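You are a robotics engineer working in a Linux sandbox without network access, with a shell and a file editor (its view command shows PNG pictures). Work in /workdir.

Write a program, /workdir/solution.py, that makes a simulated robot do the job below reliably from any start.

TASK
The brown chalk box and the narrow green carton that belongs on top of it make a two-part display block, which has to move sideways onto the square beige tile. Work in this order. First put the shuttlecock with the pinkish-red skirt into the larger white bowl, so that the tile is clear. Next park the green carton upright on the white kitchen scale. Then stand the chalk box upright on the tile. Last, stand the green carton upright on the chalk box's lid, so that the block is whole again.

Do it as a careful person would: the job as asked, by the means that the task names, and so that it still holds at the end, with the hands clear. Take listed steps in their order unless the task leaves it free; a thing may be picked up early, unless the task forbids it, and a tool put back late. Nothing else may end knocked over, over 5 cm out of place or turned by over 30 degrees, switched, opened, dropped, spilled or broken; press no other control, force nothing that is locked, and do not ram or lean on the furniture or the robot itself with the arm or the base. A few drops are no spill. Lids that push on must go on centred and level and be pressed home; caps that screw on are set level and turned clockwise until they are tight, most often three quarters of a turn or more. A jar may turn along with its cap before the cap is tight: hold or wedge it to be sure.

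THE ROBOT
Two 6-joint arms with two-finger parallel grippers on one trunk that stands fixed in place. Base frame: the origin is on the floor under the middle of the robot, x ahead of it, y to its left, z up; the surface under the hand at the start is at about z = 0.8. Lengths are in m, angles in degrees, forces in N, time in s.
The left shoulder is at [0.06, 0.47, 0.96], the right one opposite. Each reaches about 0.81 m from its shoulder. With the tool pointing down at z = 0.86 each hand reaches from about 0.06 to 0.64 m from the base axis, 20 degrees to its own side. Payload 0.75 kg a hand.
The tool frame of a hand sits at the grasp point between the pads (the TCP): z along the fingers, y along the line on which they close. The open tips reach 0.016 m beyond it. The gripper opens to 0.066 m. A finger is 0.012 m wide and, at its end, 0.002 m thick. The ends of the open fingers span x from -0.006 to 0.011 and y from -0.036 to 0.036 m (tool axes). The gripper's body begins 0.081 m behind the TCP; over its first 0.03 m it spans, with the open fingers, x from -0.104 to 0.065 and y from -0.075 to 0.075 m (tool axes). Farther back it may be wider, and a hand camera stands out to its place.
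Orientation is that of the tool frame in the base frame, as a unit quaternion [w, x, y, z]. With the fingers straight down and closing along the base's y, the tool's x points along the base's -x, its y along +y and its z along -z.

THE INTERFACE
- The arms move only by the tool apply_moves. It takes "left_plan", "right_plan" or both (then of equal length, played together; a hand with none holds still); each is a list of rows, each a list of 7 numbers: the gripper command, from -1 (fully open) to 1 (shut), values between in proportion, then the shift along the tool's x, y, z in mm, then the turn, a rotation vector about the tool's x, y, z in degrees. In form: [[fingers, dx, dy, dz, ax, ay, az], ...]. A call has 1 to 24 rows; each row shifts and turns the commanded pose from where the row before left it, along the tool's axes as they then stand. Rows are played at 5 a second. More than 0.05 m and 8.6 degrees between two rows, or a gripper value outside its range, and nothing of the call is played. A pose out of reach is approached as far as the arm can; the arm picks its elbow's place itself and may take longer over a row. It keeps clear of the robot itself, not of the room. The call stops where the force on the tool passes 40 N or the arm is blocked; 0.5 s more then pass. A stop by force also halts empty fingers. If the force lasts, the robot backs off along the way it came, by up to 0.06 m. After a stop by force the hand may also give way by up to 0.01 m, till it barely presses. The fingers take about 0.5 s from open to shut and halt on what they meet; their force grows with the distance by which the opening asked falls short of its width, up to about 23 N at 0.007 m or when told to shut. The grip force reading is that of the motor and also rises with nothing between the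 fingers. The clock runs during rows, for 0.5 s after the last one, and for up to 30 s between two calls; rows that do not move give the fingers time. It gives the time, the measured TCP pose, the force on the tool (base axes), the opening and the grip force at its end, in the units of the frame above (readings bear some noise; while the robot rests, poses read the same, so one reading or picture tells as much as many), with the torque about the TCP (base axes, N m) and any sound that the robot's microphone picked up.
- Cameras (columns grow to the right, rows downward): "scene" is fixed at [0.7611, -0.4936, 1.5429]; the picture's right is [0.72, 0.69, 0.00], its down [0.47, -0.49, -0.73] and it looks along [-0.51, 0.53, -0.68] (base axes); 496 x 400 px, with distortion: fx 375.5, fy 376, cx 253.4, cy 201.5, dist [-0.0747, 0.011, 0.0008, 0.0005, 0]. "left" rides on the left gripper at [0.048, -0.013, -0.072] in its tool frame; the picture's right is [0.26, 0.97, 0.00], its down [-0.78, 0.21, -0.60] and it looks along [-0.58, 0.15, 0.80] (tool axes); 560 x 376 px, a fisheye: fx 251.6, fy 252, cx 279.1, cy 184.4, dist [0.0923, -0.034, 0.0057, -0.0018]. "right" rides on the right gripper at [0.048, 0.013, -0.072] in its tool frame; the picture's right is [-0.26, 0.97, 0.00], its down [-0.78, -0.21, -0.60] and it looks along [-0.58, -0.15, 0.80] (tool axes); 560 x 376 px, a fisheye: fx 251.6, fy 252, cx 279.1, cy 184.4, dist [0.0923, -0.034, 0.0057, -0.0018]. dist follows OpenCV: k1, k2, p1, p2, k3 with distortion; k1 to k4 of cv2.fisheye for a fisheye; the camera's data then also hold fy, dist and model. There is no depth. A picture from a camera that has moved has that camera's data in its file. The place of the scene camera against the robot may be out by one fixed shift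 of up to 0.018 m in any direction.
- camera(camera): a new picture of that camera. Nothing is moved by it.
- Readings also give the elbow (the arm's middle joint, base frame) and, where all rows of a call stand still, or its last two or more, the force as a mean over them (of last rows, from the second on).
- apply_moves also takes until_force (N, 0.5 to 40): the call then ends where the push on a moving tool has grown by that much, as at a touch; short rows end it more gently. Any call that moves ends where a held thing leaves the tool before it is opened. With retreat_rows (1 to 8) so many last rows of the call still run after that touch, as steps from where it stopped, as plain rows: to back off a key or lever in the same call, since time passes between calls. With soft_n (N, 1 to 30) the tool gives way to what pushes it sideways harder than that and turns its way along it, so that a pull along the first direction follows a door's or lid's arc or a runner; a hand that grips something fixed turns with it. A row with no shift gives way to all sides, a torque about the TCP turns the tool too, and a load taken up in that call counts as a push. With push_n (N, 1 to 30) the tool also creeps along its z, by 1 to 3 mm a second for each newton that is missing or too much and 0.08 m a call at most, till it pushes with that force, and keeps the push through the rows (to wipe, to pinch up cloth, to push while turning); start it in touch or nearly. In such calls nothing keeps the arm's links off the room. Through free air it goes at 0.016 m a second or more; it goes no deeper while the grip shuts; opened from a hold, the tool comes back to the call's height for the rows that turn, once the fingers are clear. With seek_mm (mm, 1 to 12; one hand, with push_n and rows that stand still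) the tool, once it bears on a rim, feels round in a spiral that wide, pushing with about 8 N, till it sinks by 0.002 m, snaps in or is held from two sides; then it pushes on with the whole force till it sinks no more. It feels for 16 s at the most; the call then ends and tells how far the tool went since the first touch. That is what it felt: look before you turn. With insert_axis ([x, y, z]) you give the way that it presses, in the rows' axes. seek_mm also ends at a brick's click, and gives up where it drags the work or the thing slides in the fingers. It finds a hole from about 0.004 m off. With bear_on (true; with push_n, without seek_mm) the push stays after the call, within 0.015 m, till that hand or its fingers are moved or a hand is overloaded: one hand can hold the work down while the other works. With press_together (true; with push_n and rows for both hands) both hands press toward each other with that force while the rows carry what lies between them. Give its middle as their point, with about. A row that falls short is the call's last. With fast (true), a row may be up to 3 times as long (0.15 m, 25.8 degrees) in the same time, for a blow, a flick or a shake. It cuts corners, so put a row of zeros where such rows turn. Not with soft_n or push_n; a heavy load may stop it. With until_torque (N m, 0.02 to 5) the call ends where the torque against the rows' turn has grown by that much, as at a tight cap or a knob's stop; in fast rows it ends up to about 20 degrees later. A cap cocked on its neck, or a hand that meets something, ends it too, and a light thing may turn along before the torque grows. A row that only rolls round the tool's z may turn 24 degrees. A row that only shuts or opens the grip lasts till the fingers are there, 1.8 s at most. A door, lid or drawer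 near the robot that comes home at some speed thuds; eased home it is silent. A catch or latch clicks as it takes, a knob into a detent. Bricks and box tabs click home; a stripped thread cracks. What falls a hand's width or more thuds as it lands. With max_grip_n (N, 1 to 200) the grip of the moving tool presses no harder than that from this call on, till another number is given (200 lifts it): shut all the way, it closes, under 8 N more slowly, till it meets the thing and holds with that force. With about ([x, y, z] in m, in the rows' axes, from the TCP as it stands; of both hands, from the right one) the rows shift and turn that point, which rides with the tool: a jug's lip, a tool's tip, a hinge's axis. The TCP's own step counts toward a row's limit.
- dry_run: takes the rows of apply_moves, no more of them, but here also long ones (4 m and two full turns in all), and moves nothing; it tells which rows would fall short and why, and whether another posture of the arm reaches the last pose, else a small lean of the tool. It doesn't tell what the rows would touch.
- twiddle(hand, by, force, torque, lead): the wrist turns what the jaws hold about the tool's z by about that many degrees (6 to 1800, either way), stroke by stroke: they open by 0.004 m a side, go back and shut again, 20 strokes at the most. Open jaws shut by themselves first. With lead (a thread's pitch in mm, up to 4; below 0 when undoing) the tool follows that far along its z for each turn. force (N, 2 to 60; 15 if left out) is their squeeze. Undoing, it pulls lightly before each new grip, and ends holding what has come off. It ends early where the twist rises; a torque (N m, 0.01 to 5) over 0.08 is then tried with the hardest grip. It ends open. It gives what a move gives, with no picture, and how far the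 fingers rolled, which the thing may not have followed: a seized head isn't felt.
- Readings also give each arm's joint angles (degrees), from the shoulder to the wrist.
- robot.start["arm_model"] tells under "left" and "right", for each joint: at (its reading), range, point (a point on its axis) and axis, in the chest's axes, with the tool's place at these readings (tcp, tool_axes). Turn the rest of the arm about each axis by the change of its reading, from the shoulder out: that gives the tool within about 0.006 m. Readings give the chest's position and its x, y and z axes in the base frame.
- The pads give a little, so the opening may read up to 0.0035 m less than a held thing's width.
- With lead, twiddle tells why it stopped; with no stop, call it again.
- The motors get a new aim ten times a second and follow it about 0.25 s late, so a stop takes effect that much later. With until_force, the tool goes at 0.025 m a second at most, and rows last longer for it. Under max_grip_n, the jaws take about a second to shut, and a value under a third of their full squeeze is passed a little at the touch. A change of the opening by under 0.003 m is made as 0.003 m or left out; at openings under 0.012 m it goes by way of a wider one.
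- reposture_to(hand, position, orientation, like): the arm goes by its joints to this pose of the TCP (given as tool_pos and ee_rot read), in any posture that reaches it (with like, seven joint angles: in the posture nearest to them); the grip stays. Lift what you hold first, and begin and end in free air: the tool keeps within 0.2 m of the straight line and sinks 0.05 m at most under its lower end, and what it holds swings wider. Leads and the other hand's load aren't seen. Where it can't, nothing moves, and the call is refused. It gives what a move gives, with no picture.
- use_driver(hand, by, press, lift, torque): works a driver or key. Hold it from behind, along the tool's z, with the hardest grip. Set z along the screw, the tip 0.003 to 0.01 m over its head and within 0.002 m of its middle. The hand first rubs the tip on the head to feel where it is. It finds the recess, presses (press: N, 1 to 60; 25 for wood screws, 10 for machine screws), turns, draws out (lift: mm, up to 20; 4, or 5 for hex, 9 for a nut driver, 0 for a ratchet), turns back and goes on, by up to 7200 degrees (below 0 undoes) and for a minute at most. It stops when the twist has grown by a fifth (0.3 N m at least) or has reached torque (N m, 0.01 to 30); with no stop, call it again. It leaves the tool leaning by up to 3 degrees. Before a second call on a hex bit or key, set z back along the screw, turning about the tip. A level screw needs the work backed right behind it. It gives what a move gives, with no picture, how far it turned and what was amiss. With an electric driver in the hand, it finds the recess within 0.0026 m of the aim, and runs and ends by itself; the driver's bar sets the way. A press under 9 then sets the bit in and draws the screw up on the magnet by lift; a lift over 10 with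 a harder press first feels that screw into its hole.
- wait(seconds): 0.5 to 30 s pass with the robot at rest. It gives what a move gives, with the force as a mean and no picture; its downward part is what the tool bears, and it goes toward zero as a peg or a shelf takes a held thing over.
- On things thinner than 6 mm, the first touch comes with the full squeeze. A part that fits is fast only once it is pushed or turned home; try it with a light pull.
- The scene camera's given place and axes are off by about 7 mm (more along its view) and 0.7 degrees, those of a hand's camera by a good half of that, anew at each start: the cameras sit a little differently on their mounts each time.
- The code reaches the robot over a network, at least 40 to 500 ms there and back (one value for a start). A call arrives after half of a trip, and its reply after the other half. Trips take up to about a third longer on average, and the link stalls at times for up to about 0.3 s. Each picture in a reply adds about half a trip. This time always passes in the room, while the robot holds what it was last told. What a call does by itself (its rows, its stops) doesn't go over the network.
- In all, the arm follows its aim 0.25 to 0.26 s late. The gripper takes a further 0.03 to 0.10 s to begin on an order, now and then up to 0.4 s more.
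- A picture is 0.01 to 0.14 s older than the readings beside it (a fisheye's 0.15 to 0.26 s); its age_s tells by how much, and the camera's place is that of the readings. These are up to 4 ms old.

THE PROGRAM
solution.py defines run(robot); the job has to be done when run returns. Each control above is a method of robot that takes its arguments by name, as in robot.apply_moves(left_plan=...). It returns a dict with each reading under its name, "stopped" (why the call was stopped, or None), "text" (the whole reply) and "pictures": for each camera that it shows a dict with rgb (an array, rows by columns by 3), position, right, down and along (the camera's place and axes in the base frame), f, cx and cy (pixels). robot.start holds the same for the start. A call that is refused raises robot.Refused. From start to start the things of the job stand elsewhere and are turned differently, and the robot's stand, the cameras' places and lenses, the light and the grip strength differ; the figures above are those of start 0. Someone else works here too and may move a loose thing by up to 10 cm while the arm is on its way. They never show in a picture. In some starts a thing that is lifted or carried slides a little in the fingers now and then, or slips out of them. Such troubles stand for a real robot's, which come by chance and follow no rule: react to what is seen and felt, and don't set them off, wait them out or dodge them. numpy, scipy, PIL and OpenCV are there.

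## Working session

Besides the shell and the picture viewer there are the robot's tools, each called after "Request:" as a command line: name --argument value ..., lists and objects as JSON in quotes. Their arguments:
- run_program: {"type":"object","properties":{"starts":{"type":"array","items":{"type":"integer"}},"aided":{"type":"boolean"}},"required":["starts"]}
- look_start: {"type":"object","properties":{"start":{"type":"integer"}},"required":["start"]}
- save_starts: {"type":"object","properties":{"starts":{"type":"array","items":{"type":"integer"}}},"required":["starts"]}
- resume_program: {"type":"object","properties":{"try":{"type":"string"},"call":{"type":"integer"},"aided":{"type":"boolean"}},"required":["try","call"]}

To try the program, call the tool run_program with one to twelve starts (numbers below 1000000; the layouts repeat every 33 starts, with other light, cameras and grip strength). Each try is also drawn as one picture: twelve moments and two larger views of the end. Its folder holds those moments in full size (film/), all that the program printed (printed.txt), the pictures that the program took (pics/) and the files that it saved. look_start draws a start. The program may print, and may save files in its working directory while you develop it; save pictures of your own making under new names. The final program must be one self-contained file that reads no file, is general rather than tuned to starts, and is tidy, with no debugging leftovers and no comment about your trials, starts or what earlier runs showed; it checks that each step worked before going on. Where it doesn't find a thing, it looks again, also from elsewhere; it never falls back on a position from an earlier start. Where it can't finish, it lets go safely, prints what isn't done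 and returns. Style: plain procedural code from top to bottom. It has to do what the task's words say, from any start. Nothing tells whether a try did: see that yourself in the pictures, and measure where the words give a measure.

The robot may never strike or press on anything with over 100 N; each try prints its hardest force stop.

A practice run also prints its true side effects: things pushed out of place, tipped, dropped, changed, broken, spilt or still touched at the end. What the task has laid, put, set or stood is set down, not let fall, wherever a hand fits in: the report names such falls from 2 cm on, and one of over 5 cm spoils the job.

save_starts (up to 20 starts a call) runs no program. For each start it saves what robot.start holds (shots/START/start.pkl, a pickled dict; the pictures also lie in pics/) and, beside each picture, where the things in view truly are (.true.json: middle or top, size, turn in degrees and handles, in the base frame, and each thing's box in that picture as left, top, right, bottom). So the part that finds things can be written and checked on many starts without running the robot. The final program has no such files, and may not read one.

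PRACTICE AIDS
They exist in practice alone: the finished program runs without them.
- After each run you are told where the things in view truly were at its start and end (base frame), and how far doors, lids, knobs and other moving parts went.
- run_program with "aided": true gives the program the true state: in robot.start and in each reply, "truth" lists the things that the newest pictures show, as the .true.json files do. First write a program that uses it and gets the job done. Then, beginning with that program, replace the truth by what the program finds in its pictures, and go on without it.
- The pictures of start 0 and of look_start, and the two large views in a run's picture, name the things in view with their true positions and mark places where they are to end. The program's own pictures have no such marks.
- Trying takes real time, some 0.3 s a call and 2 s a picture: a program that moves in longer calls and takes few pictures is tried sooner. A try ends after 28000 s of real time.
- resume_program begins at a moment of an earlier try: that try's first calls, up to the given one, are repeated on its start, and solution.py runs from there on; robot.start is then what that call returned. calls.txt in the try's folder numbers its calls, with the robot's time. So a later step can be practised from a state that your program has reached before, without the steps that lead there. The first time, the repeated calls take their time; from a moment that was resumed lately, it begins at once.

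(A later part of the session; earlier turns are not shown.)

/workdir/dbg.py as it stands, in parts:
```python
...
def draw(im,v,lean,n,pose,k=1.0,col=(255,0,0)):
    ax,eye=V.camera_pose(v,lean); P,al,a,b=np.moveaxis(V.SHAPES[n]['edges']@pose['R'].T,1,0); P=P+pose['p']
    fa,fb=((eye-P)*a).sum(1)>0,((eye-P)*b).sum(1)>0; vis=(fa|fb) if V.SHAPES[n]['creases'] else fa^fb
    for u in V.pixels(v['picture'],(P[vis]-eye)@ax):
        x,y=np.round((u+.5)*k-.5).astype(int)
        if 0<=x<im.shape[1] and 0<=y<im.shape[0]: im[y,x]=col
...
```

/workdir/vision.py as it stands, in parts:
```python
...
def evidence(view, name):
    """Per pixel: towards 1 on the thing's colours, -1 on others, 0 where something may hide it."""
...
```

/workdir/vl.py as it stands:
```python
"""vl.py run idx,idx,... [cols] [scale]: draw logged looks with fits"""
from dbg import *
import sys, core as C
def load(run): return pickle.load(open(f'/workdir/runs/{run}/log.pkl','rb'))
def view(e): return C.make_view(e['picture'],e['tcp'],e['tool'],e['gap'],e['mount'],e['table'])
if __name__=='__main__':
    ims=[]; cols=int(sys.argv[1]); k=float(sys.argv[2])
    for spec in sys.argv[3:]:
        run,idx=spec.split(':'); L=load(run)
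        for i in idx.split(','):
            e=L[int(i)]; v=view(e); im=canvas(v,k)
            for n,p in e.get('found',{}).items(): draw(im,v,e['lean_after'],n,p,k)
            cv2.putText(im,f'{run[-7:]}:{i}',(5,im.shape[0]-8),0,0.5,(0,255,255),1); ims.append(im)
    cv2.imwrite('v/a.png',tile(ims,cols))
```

View /workdir/v/a.png

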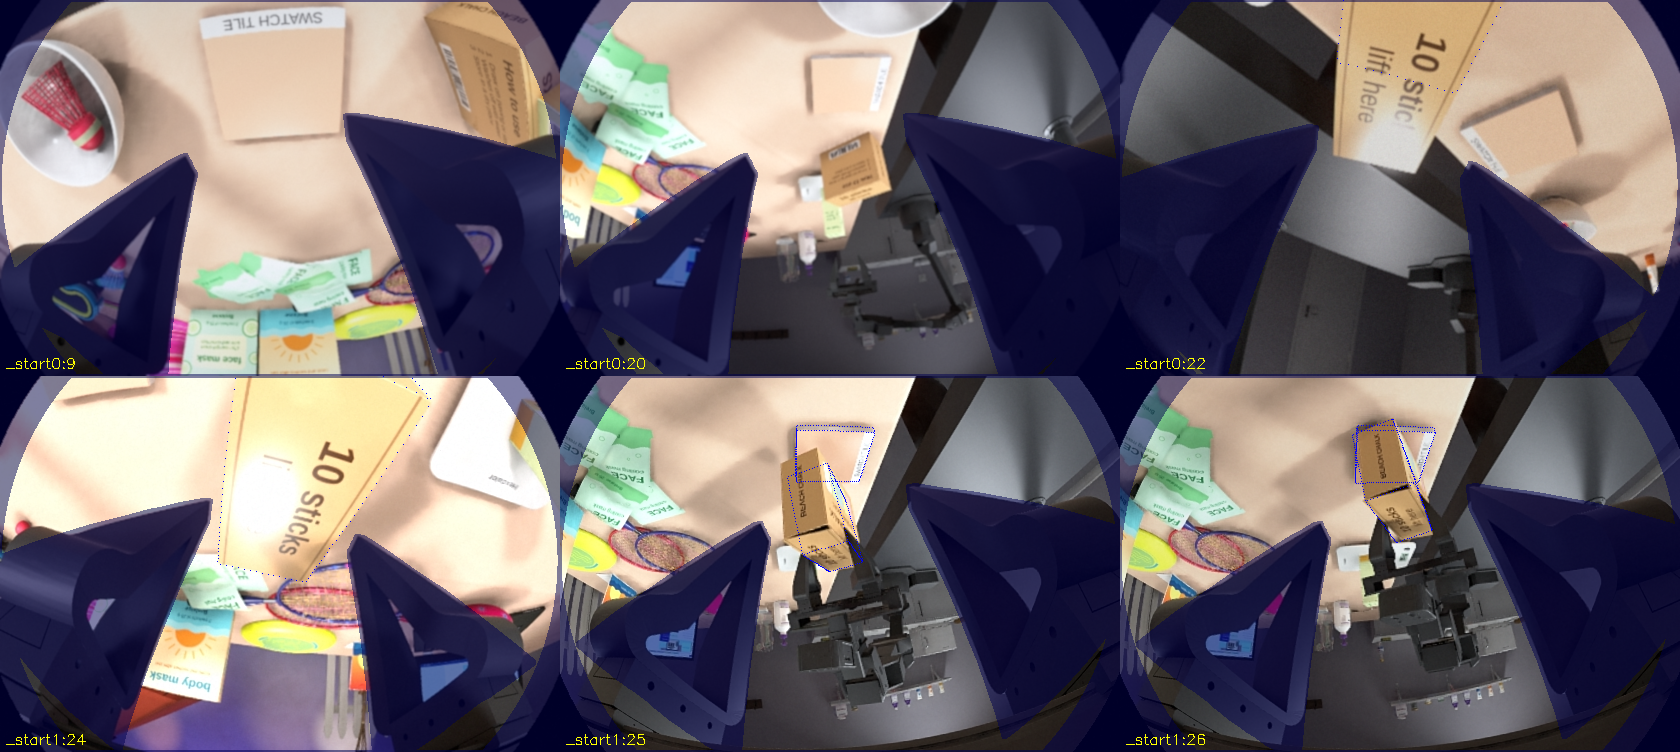

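```bash
cd /workdir && ls runs/004_start1/film && python3 - <<'EOF'
from vl import *
L=load('004_start1')
a=L[25]['picture']['rgb'][50:230,190:350,::-1]; b=L[26]['picture']['rgb'][30:210,190:350,::-1]
cv2.imwrite('v/a.png',np.hstack([cv2.resize(x,None,fx=3,fy=3,interpolation=cv2.INTER_CUBIC) for x in (a,b)]))
print(L[25]['T']['chalk box'],L[25]['T']['chalk box lid'])
print(L[26]['T']['chalk box'],L[26]['T']['chalk box lid'])
print(L[24]['T']['chalk box'],L[24]['T']['chalk box lid'])
EOF
grep -n "TRUE chalk" runs/004_start1/printed.txt
```

```text
00_0s.png
01_13s.png
02_18s.png
03_30s.png
04_41s.png
05_55s.png
06_63s.png
07_76s.png
08_87s.png
09_98s.png
10_105s.png
11_114s.png
119:      TRUE chalk box [0.424, 0.097, 0.859] -> [0.418, 0.105, 0.862] -9.0 tilt 1
122:      TRUE chalk box [0.418, 0.105, 0.862] -> [0.418, 0.107, 0.882] -9.0 tilt 2
124:      TRUE chalk box [0.418, 0.107, 0.882] -> [0.418, 0.106, 0.902] -9.0 tilt 2
126:      TRUE chalk box [0.418, 0.106, 0.902] -> [0.375, -0.082, 0.921] -59.0 tilt 1
131:      TRUE chalk box [0.375, -0.082, 0.921] -> [0.351, -0.098, 0.877] -60.0 tilt 2
136:      TRUE chalk box [0.351, -0.098, 0.877] -> [0.347, -0.092, 0.872] -59.0 tilt 1Traceback (most recent call last):
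  File "<stdin>", line 5, in <module>
KeyError: 'chalk box lid'
```

View /workdir/v/a.png

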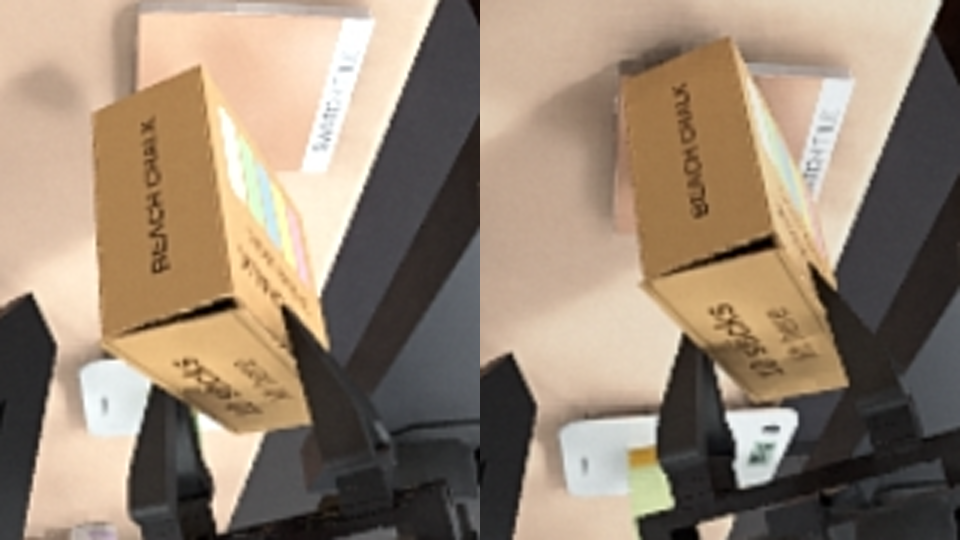

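View /workdir/runs/004_start1/film.png

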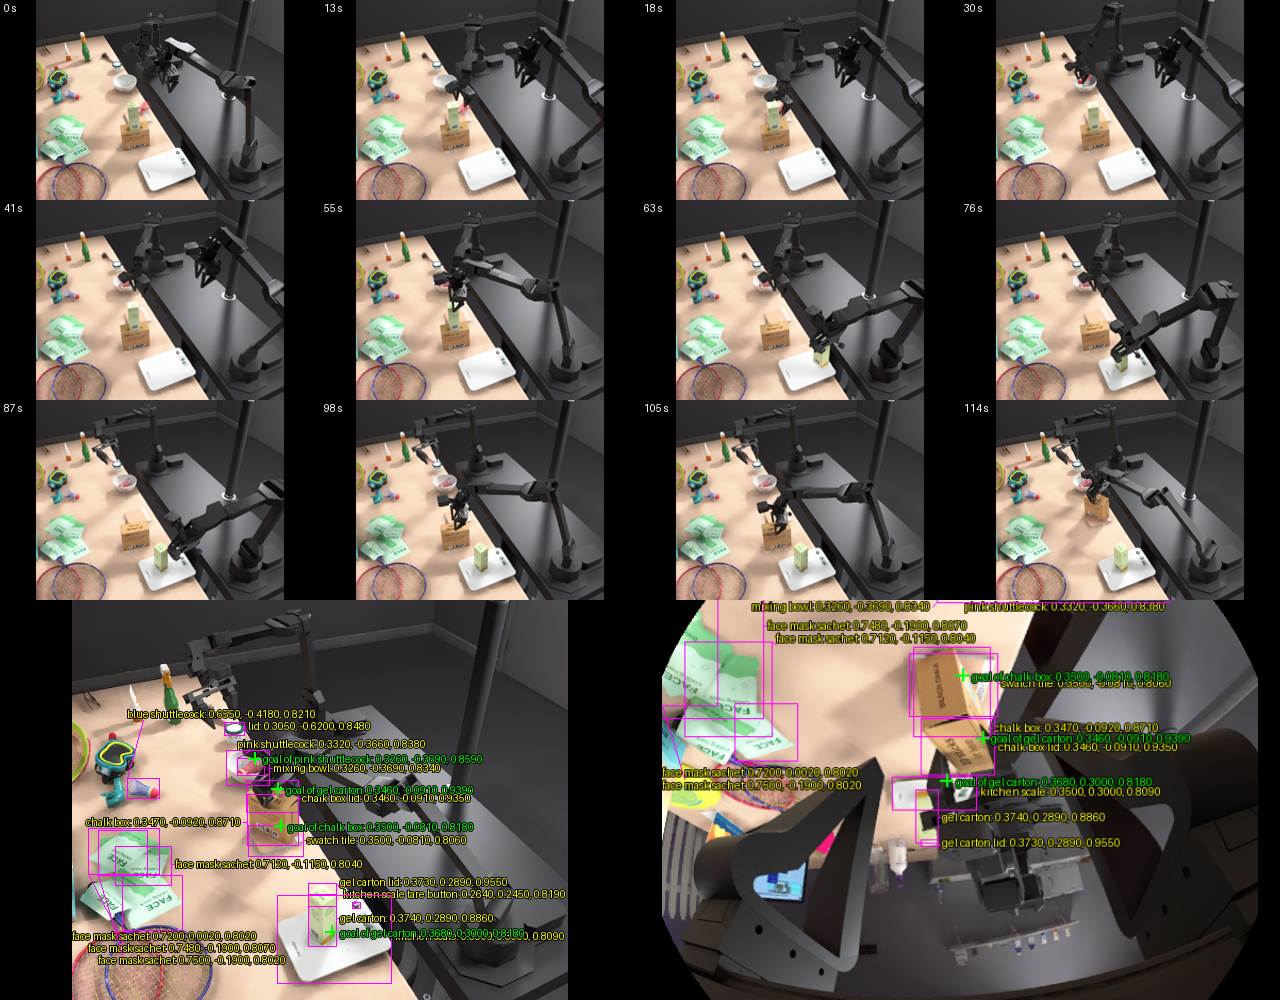

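```bash
cd /workdir && cat > exp1.py <<'EOF'
import numpy as np
from scipy.spatial.transform import Rotation
def run(robot):
    R=Rotation.from_quat(np.roll(robot.start['left_ee_rot'],-1)).as_matrix()
    def show(tag,r):
        T={t['name']:t for t in r.get('truth',[])}
        print(tag,r['t'],r['left_tool_pos'],'F',r['left_wrist_force'],'gap',r['left_finger_gap'],r['left_grasp_force'],r['stopped'])
        print('    ',{k:v for k,v in T.get('chalk box',{}).items() if k not in('box','name')},{k:v for k,v in T.get('chalk box lid',{}).items() if k not in('box','name')})
    def up(g,mm,n): return [[g,*[float(v) for v in R.T@[0,0,mm/n]],0,0,0]]*n
    for N in (6,9,12,15):
        show('grip %d'%N,robot.apply_moves(left_plan=up(1,0,3),max_grip_n=N))
        show(' lift',robot.apply_moves(left_plan=up(1,50,4)+up(1,0,3)))
        robot.camera(camera='right')
        show(' down',robot.apply_moves(left_plan=up(1,-50,6)))
        show(' open',robot.apply_moves(left_plan=up(-1,0,2)))
EOF
cp exp1.py solution.py
```

```text
(no output)
```

Request:
resume_program --try "runs/004_start1" --call 78 --aided true

```text
start 1: the program ran to its end; ended at 129 s after 20 calls; force stops 0; side effects: none; picture: runs/005_start1/film.png
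truly, at the start (base frame, m): pink shuttlecock middle [0.311, -0.112, 0.831], turned -84.0 degrees; mixing bowl middle [0.326, -0.369, 0.834], turned -43.0 degrees; gel carton middle [0.424, 0.099, 0.986], turned -10.0 degrees; kitchen scale pan top [0.368, 0.3, 0.818], turned -90.0 degrees; chalk box middle [0.424, 0.099, 0.858], turned -10.0 degrees; swatch tile middle [0.35, -0.08, 0.806], turned -90.0 degrees; chalk box lid middle [0.424, 0.099, 0.918], turned to -0.0 degrees (shut 0.0, open 170.0); gel carton lid middle [0.424, 0.098, 1.055], turned to -0.0 degrees (shut 0.0, open 170.0); kitchen scale tare button middle [0.264, 0.245, 0.819], slid to -0.0 (shut 0.0, open 0.002); kitchen scale middle [0.35, 0.3, 0.809], turned -90.0 degrees
truly, at the end (base frame, m): pink shuttlecock middle [0.332, -0.366, 0.838], turned -103.0 degrees; mixing bowl middle [0.326, -0.369, 0.834], turned -43.0 degrees; gel carton middle [0.374, 0.289, 0.886], turned -73.0 degrees; kitchen scale pan top [0.368, 0.3, 0.818], turned -90.0 degrees; chalk box middle [0.42, 0.101, 0.858], turned -10.0 degrees; swatch tile middle [0.35, -0.081, 0.806], turned -90.0 degrees; chalk box lid middle [0.42, 0.1, 0.918], turned to -0.0 degrees (shut 0.0, open 170.0); gel carton lid middle [0.373, 0.289, 0.955], turned to -0.0 degrees (shut 0.0, open 170.0); kitchen scale tare button middle [0.264, 0.245, 0.819], slid to -0.0 (shut 0.0, open 0.002); kitchen scale middle [0.35, 0.3, 0.809], turned -90.0 degrees; face mask sachet middle [0.72, 0.002, 0.802]; blue badminton racket middle [0.761, 0.134, 0.814], turned 110.0 degrees; face mask sachet middle [0.712, -0.115, 0.804]; blue shuttlecock middle [0.655, -0.418, 0.821], turned 25.0 degrees; face mask sachet middle [0.785, -0.028, 0.814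]; lid middle [0.305, -0.62, 0.848], turned -90.0 degrees
truly, parts that move: chalk box lid turns from 0 (shut) to 170 (open) degrees: -0 at the start, -0 to -0 on the way, -0 at the end; gel carton lid turns from 0 (shut) to 170 (open) degrees: -0 at the start, -0 to -0 on the way, -0 at the end; kitchen scale tare button slides from 0 (shut) to 2 (open) mm: -0 at the start, -0 to -0 on the way, -0 at the end
 [0.815, 0.936]} {'centre': [0.417, 0.104, 0.935], 'handles': [[0.413, 0.075, 0.934]], 'moves': 'turns', 'axis': [-0.99, 0.16, 0.02], 'pivot': [0.422, 0.134, 0.936], 'now': -0.0, 'shut_open': [0.0, 170.0]}
 down 121.1 [0.4266, 0.1076, 0.8894] F [4.1, -4.1, 4.1] gap 0.0583 10.5 None
     {'centre': [0.42, 0.1, 0.859], 'size': [0.13, 0.06, 0.117], 'yaw': -10.0, 'tilt': 0, 'foot_top_z': [0.8, 0.917]} {'centre': [0.42, 0.1, 0.918], 'handles': [[0.415, 0.071, 0.918]], 'moves': 'turns', 'axis': [-0.98, 0.17, 0.0], 'pivot': [0.426, 0.13, 0.918], 'now': -0.0, 'shut_open': [0.0, 170.0]}
 open 122.3 [0.4267, 0.1075, 0.8891] F [2.7, -2.7, 3.4] gap 0.066 0.1 None
     {'centre': [0.42, 0.1, 0.858], 'size': [0.13, 0.06, 0.117], 'yaw': -10.0, 'tilt': 0, 'foot_top_z': [0.8, 0.917]} {'centre': [0.42, 0.099, 0.918], 'handles': [[0.415, 0.07, 0.918]], 'moves': 'turns', 'axis': [-0.98, 0.17, 0.0], 'pivot': [0.426, 0.129, 0.918], 'now': -0.0, 'shut_open': [0.0, 170.0]}
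grip 15 123.9 [0.4263, 0.1077, 0.8887] F [4.9, -6.0, 6.7] gap 0.0578 14.7 None
     {'centre': [0.421, 0.1, 0.858], 'size': [0.13, 0.06, 0.117], 'yaw': -10.0, 'tilt': 0, 'foot_top_z': [0.8, 0.917]} {'centre': [0.421, 0.1, 0.918], 'handles': [[0.415, 0.071, 0.918]], 'moves': 'turns', 'axis': [-0.98, 0.18, 0.0], 'pivot': [0.426, 0.13, 0.918], 'now': -0.0, 'shut_open': [0.0, 170.0]}
 lift 125.9 [0.4226, 0.1117, 0.9078] F [-0.5, 0.7, -15.3] gap 0.0578 15.0 None
     {'centre': [0.417, 0.106, 0.877], 'size': [0.13, 0.06, 0.117], 'yaw': -9.0, 'tilt': 2, 'foot_top_z': [0.816, 0.938]} {'centre': [0.418, 0.103, 0.937], 'handles': [[0.413, 0.074, 0.936]], 'moves': 'turns', 'axis': [-0.99, 0.16, 0.02], 'pivot': [0.423, 0.133, 0.938], 'now': -0.0, 'shut_open': [0.0, 170.0]}
 down 127.9 [0.4256, 0.1089, 0.8892] F [1.9, -2.8, 4.1] gap 0.0578 15.2 None
     {'centre': [0.42, 0.101, 0.859], 'size': [0.13, 0.06, 0.117], 'yaw': -10.0, 'tilt': 0, 'foot_top_z': [0.8, 0.918]} {'centre': [0.42, 0.101, 0.918], 'handles': [[0.415, 0.072, 0.918]], 'moves': 'turns', 'axis': [-0.98, 0.18, 0.0], 'pivot': [0.425, 0.131, 0.918], 'now': -0.0, 'shut_open': [0.0, 170.0]}
 open 129.1 [0.4262, 0.1087, 0.8887] F [4.7, -5.1, 3.9] gap 0.066 0.2 None
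     {'centre': [0.42, 0.101, 0.858], 'size': [0.13, 0.06, 0.117], 'yaw': -10.0, 'tilt': 0, 'foot_top_z': [0.8, 0.917]} {'centre': [0.42, 0.1, 0.918], 'handles': [[0.415, 0.071, 0.918]], 'moves': 'turns', 'axis': [-0.98, 0.18, 0.0], 'pivot': [0.426, 0.13, 0.918], 'now': -0.0, 'shut_open': [0.0, 170.0]}
```

```bash
cd /workdir && cut -c1-130 runs/005_start1/printed.txt
```

```text
grip 6 103.3 [0.4285, 0.1063, 0.8895] F [0.8, 0.2, 6.1] gap 0.059 4.9 None
     {'centre': [0.424, 0.098, 0.858], 'size': [0.13, 0.06, 0.117], 'yaw': -10.0, 'tilt': 0, 'foot_top_z': [0.8, 0.917]} {'centre'
 lift 105.3 [0.4245, 0.1117, 0.9101] F [-2.0, 2.4, -7.2] gap 0.0588 7.8 None
     {'centre': [0.419, 0.106, 0.859], 'size': [0.13, 0.06, 0.117], 'yaw': -9.0, 'tilt': 1, 'foot_top_z': [0.8, 0.918]} {'centre':
 down 107.3 [0.4323, 0.108, 0.8995] F [0.2, -0.2, 13.3] gap 0.0593 7.9 None
     {'centre': [0.422, 0.101, 0.858], 'size': [0.13, 0.06, 0.117], 'yaw': -10.0, 'tilt': 0, 'foot_top_z': [0.8, 0.917]} {'centre'
 open 108.3 [0.4303, 0.1083, 0.8908] F [2.1, 0.1, 4.5] gap 0.066 0.0 None
     {'centre': [0.422, 0.101, 0.858], 'size': [0.13, 0.06, 0.117], 'yaw': -10.0, 'tilt': 0, 'foot_top_z': [0.8, 0.917]} {'centre'
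grip 9 110.0 [0.4292, 0.1083, 0.8891] F [-1.4, 2.3, 5.9] gap 0.059 5.7 None
     {'centre': [0.422, 0.101, 0.858], 'size': [0.13, 0.06, 0.117], 'yaw': -10.0, 'tilt': 0, 'foot_top_z': [0.8, 0.917]} {'centre'
 lift 112.0 [0.4244, 0.1131, 0.9063] F [0.8, 0.2, -16.0] gap 0.059 5.5 None
     {'centre': [0.419, 0.107, 0.874], 'size': [0.13, 0.06, 0.117], 'yaw': -9.0, 'tilt': 4, 'foot_top_z': [0.811, 0.937]} {'centre
 down 114.0 [0.4272, 0.1082, 0.8911] F [3.8, -4.0, 5.9] gap 0.059 5.9 None
     {'centre': [0.421, 0.101, 0.858], 'size': [0.13, 0.06, 0.117], 'yaw': -10.0, 'tilt': 0, 'foot_top_z': [0.8, 0.917]} {'centre'
 open 115.2 [0.4272, 0.1079, 0.8895] F [4.7, -5.0, 4.8] gap 0.066 0.1 None
     {'centre': [0.421, 0.101, 0.858], 'size': [0.13, 0.06, 0.117], 'yaw': -10.0, 'tilt': 0, 'foot_top_z': [0.8, 0.917]} {'centre'
grip 12 117.2 [0.4269, 0.1082, 0.889] F [-2.4, 2.6, 3.4] gap 0.0583 10.0 None
     {'centre': [0.421, 0.1, 0.858], 'size': [0.13, 0.06, 0.117], 'yaw': -10.0, 'tilt': 0, 'foot_top_z': [0.8, 0.917]} {'centre': 
 lift 119.2 [0.4227, 0.1127, 0.9065] F [-0.6, -0.2, -14.9] gap 0.0583 9.4 None
     {'centre': [0.417, 0.107, 0.876], 'size': [0.13, 0.06, 0.117], 'yaw': -9.0, 'tilt': 2, 'foot_top_z': [0.815, 0.936]} {'centre
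 down 121.1 [0.4266, 0.1076, 0.8894] F [4.1, -4.1, 4.1] gap 0.0583 10.5 None
     {'centre': [0.42, 0.1, 0.859], 'size': [0.13, 0.06, 0.117], 'yaw': -10.0, 'tilt': 0, 'foot_top_z': [0.8, 0.917]} {'centre': [
 open 122.3 [0.4267, 0.1075, 0.8891] F [2.7, -2.7, 3.4] gap 0.066 0.1 None
     {'centre': [0.42, 0.1, 0.858], 'size': [0.13, 0.06, 0.117], 'yaw': -10.0, 'tilt': 0, 'foot_top_z': [0.8, 0.917]} {'centre': [
grip 15 123.9 [0.4263, 0.1077, 0.8887] F [4.9, -6.0, 6.7] gap 0.0578 14.7 None
     {'centre': [0.421, 0.1, 0.858], 'size': [0.13, 0.06, 0.117], 'yaw': -10.0, 'tilt': 0, 'foot_top_z': [0.8, 0.917]} {'centre': 
 lift 125.9 [0.4226, 0.1117, 0.9078] F [-0.5, 0.7, -15.3] gap 0.0578 15.0 None
     {'centre': [0.417, 0.106, 0.877], 'size': [0.13, 0.06, 0.117], 'yaw': -9.0, 'tilt': 2, 'foot_top_z': [0.816, 0.938]} {'centre
 down 127.9 [0.4256, 0.1089, 0.8892] F [1.9, -2.8, 4.1] gap 0.0578 15.2 None
     {'centre': [0.42, 0.101, 0.859], 'size': [0.13, 0.06, 0.117], 'yaw': -10.0, 'tilt': 0, 'foot_top_z': [0.8, 0.918]} {'centre':
 open 129.1 [0.4262, 0.1087, 0.8887] F [4.7, -5.1, 3.9] gap 0.066 0.2 None
     {'centre': [0.42, 0.101, 0.858], 'size': [0.13, 0.06, 0.117], 'yaw': -10.0, 'tilt': 0, 'foot_top_z': [0.8, 0.917]} {'centre':
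```

```bash
cd /workdir && cat > ev.py <<'EOF'
"""ev.py scale run:idx:name ... evidence maps beside pictures"""
from vl import *
k=float(sys.argv[1]); ims=[]
for spec in sys.argv[2:]:
    run,i,n=spec.split(':'); e=load(run)[int(i)]; v=view(e); s=C.evidence(v,n)
    im=e['picture']['rgb'][...,::-1].copy()
    for m,p in e.get('found',{}).items(): draw(im,v,e['lean_after'],m,p,1)
    g=np.uint8(np.repeat((s[...,None]*127+128),3,2))
    ims.append(cv2.resize(np.vstack([im,g]),None,fx=k,fy=k,interpolation=cv2.INTER_AREA))
    print(spec,e['table'])
cv2.imwrite('v/a.png',np.hstack(ims))
EOF
python3 ev.py 0.7 004_start1:12:box 004_start1:13:box 004_start1:15:carton 004_start1:22:box
```

```text
004_start1:12:box [ 0.2 -0.1]
004_start1:13:box [ 0.2 -0.1]
004_start1:15:carton [ 0.2 -0.1]
004_start1:22:box [ 0.2 -0.1]
```

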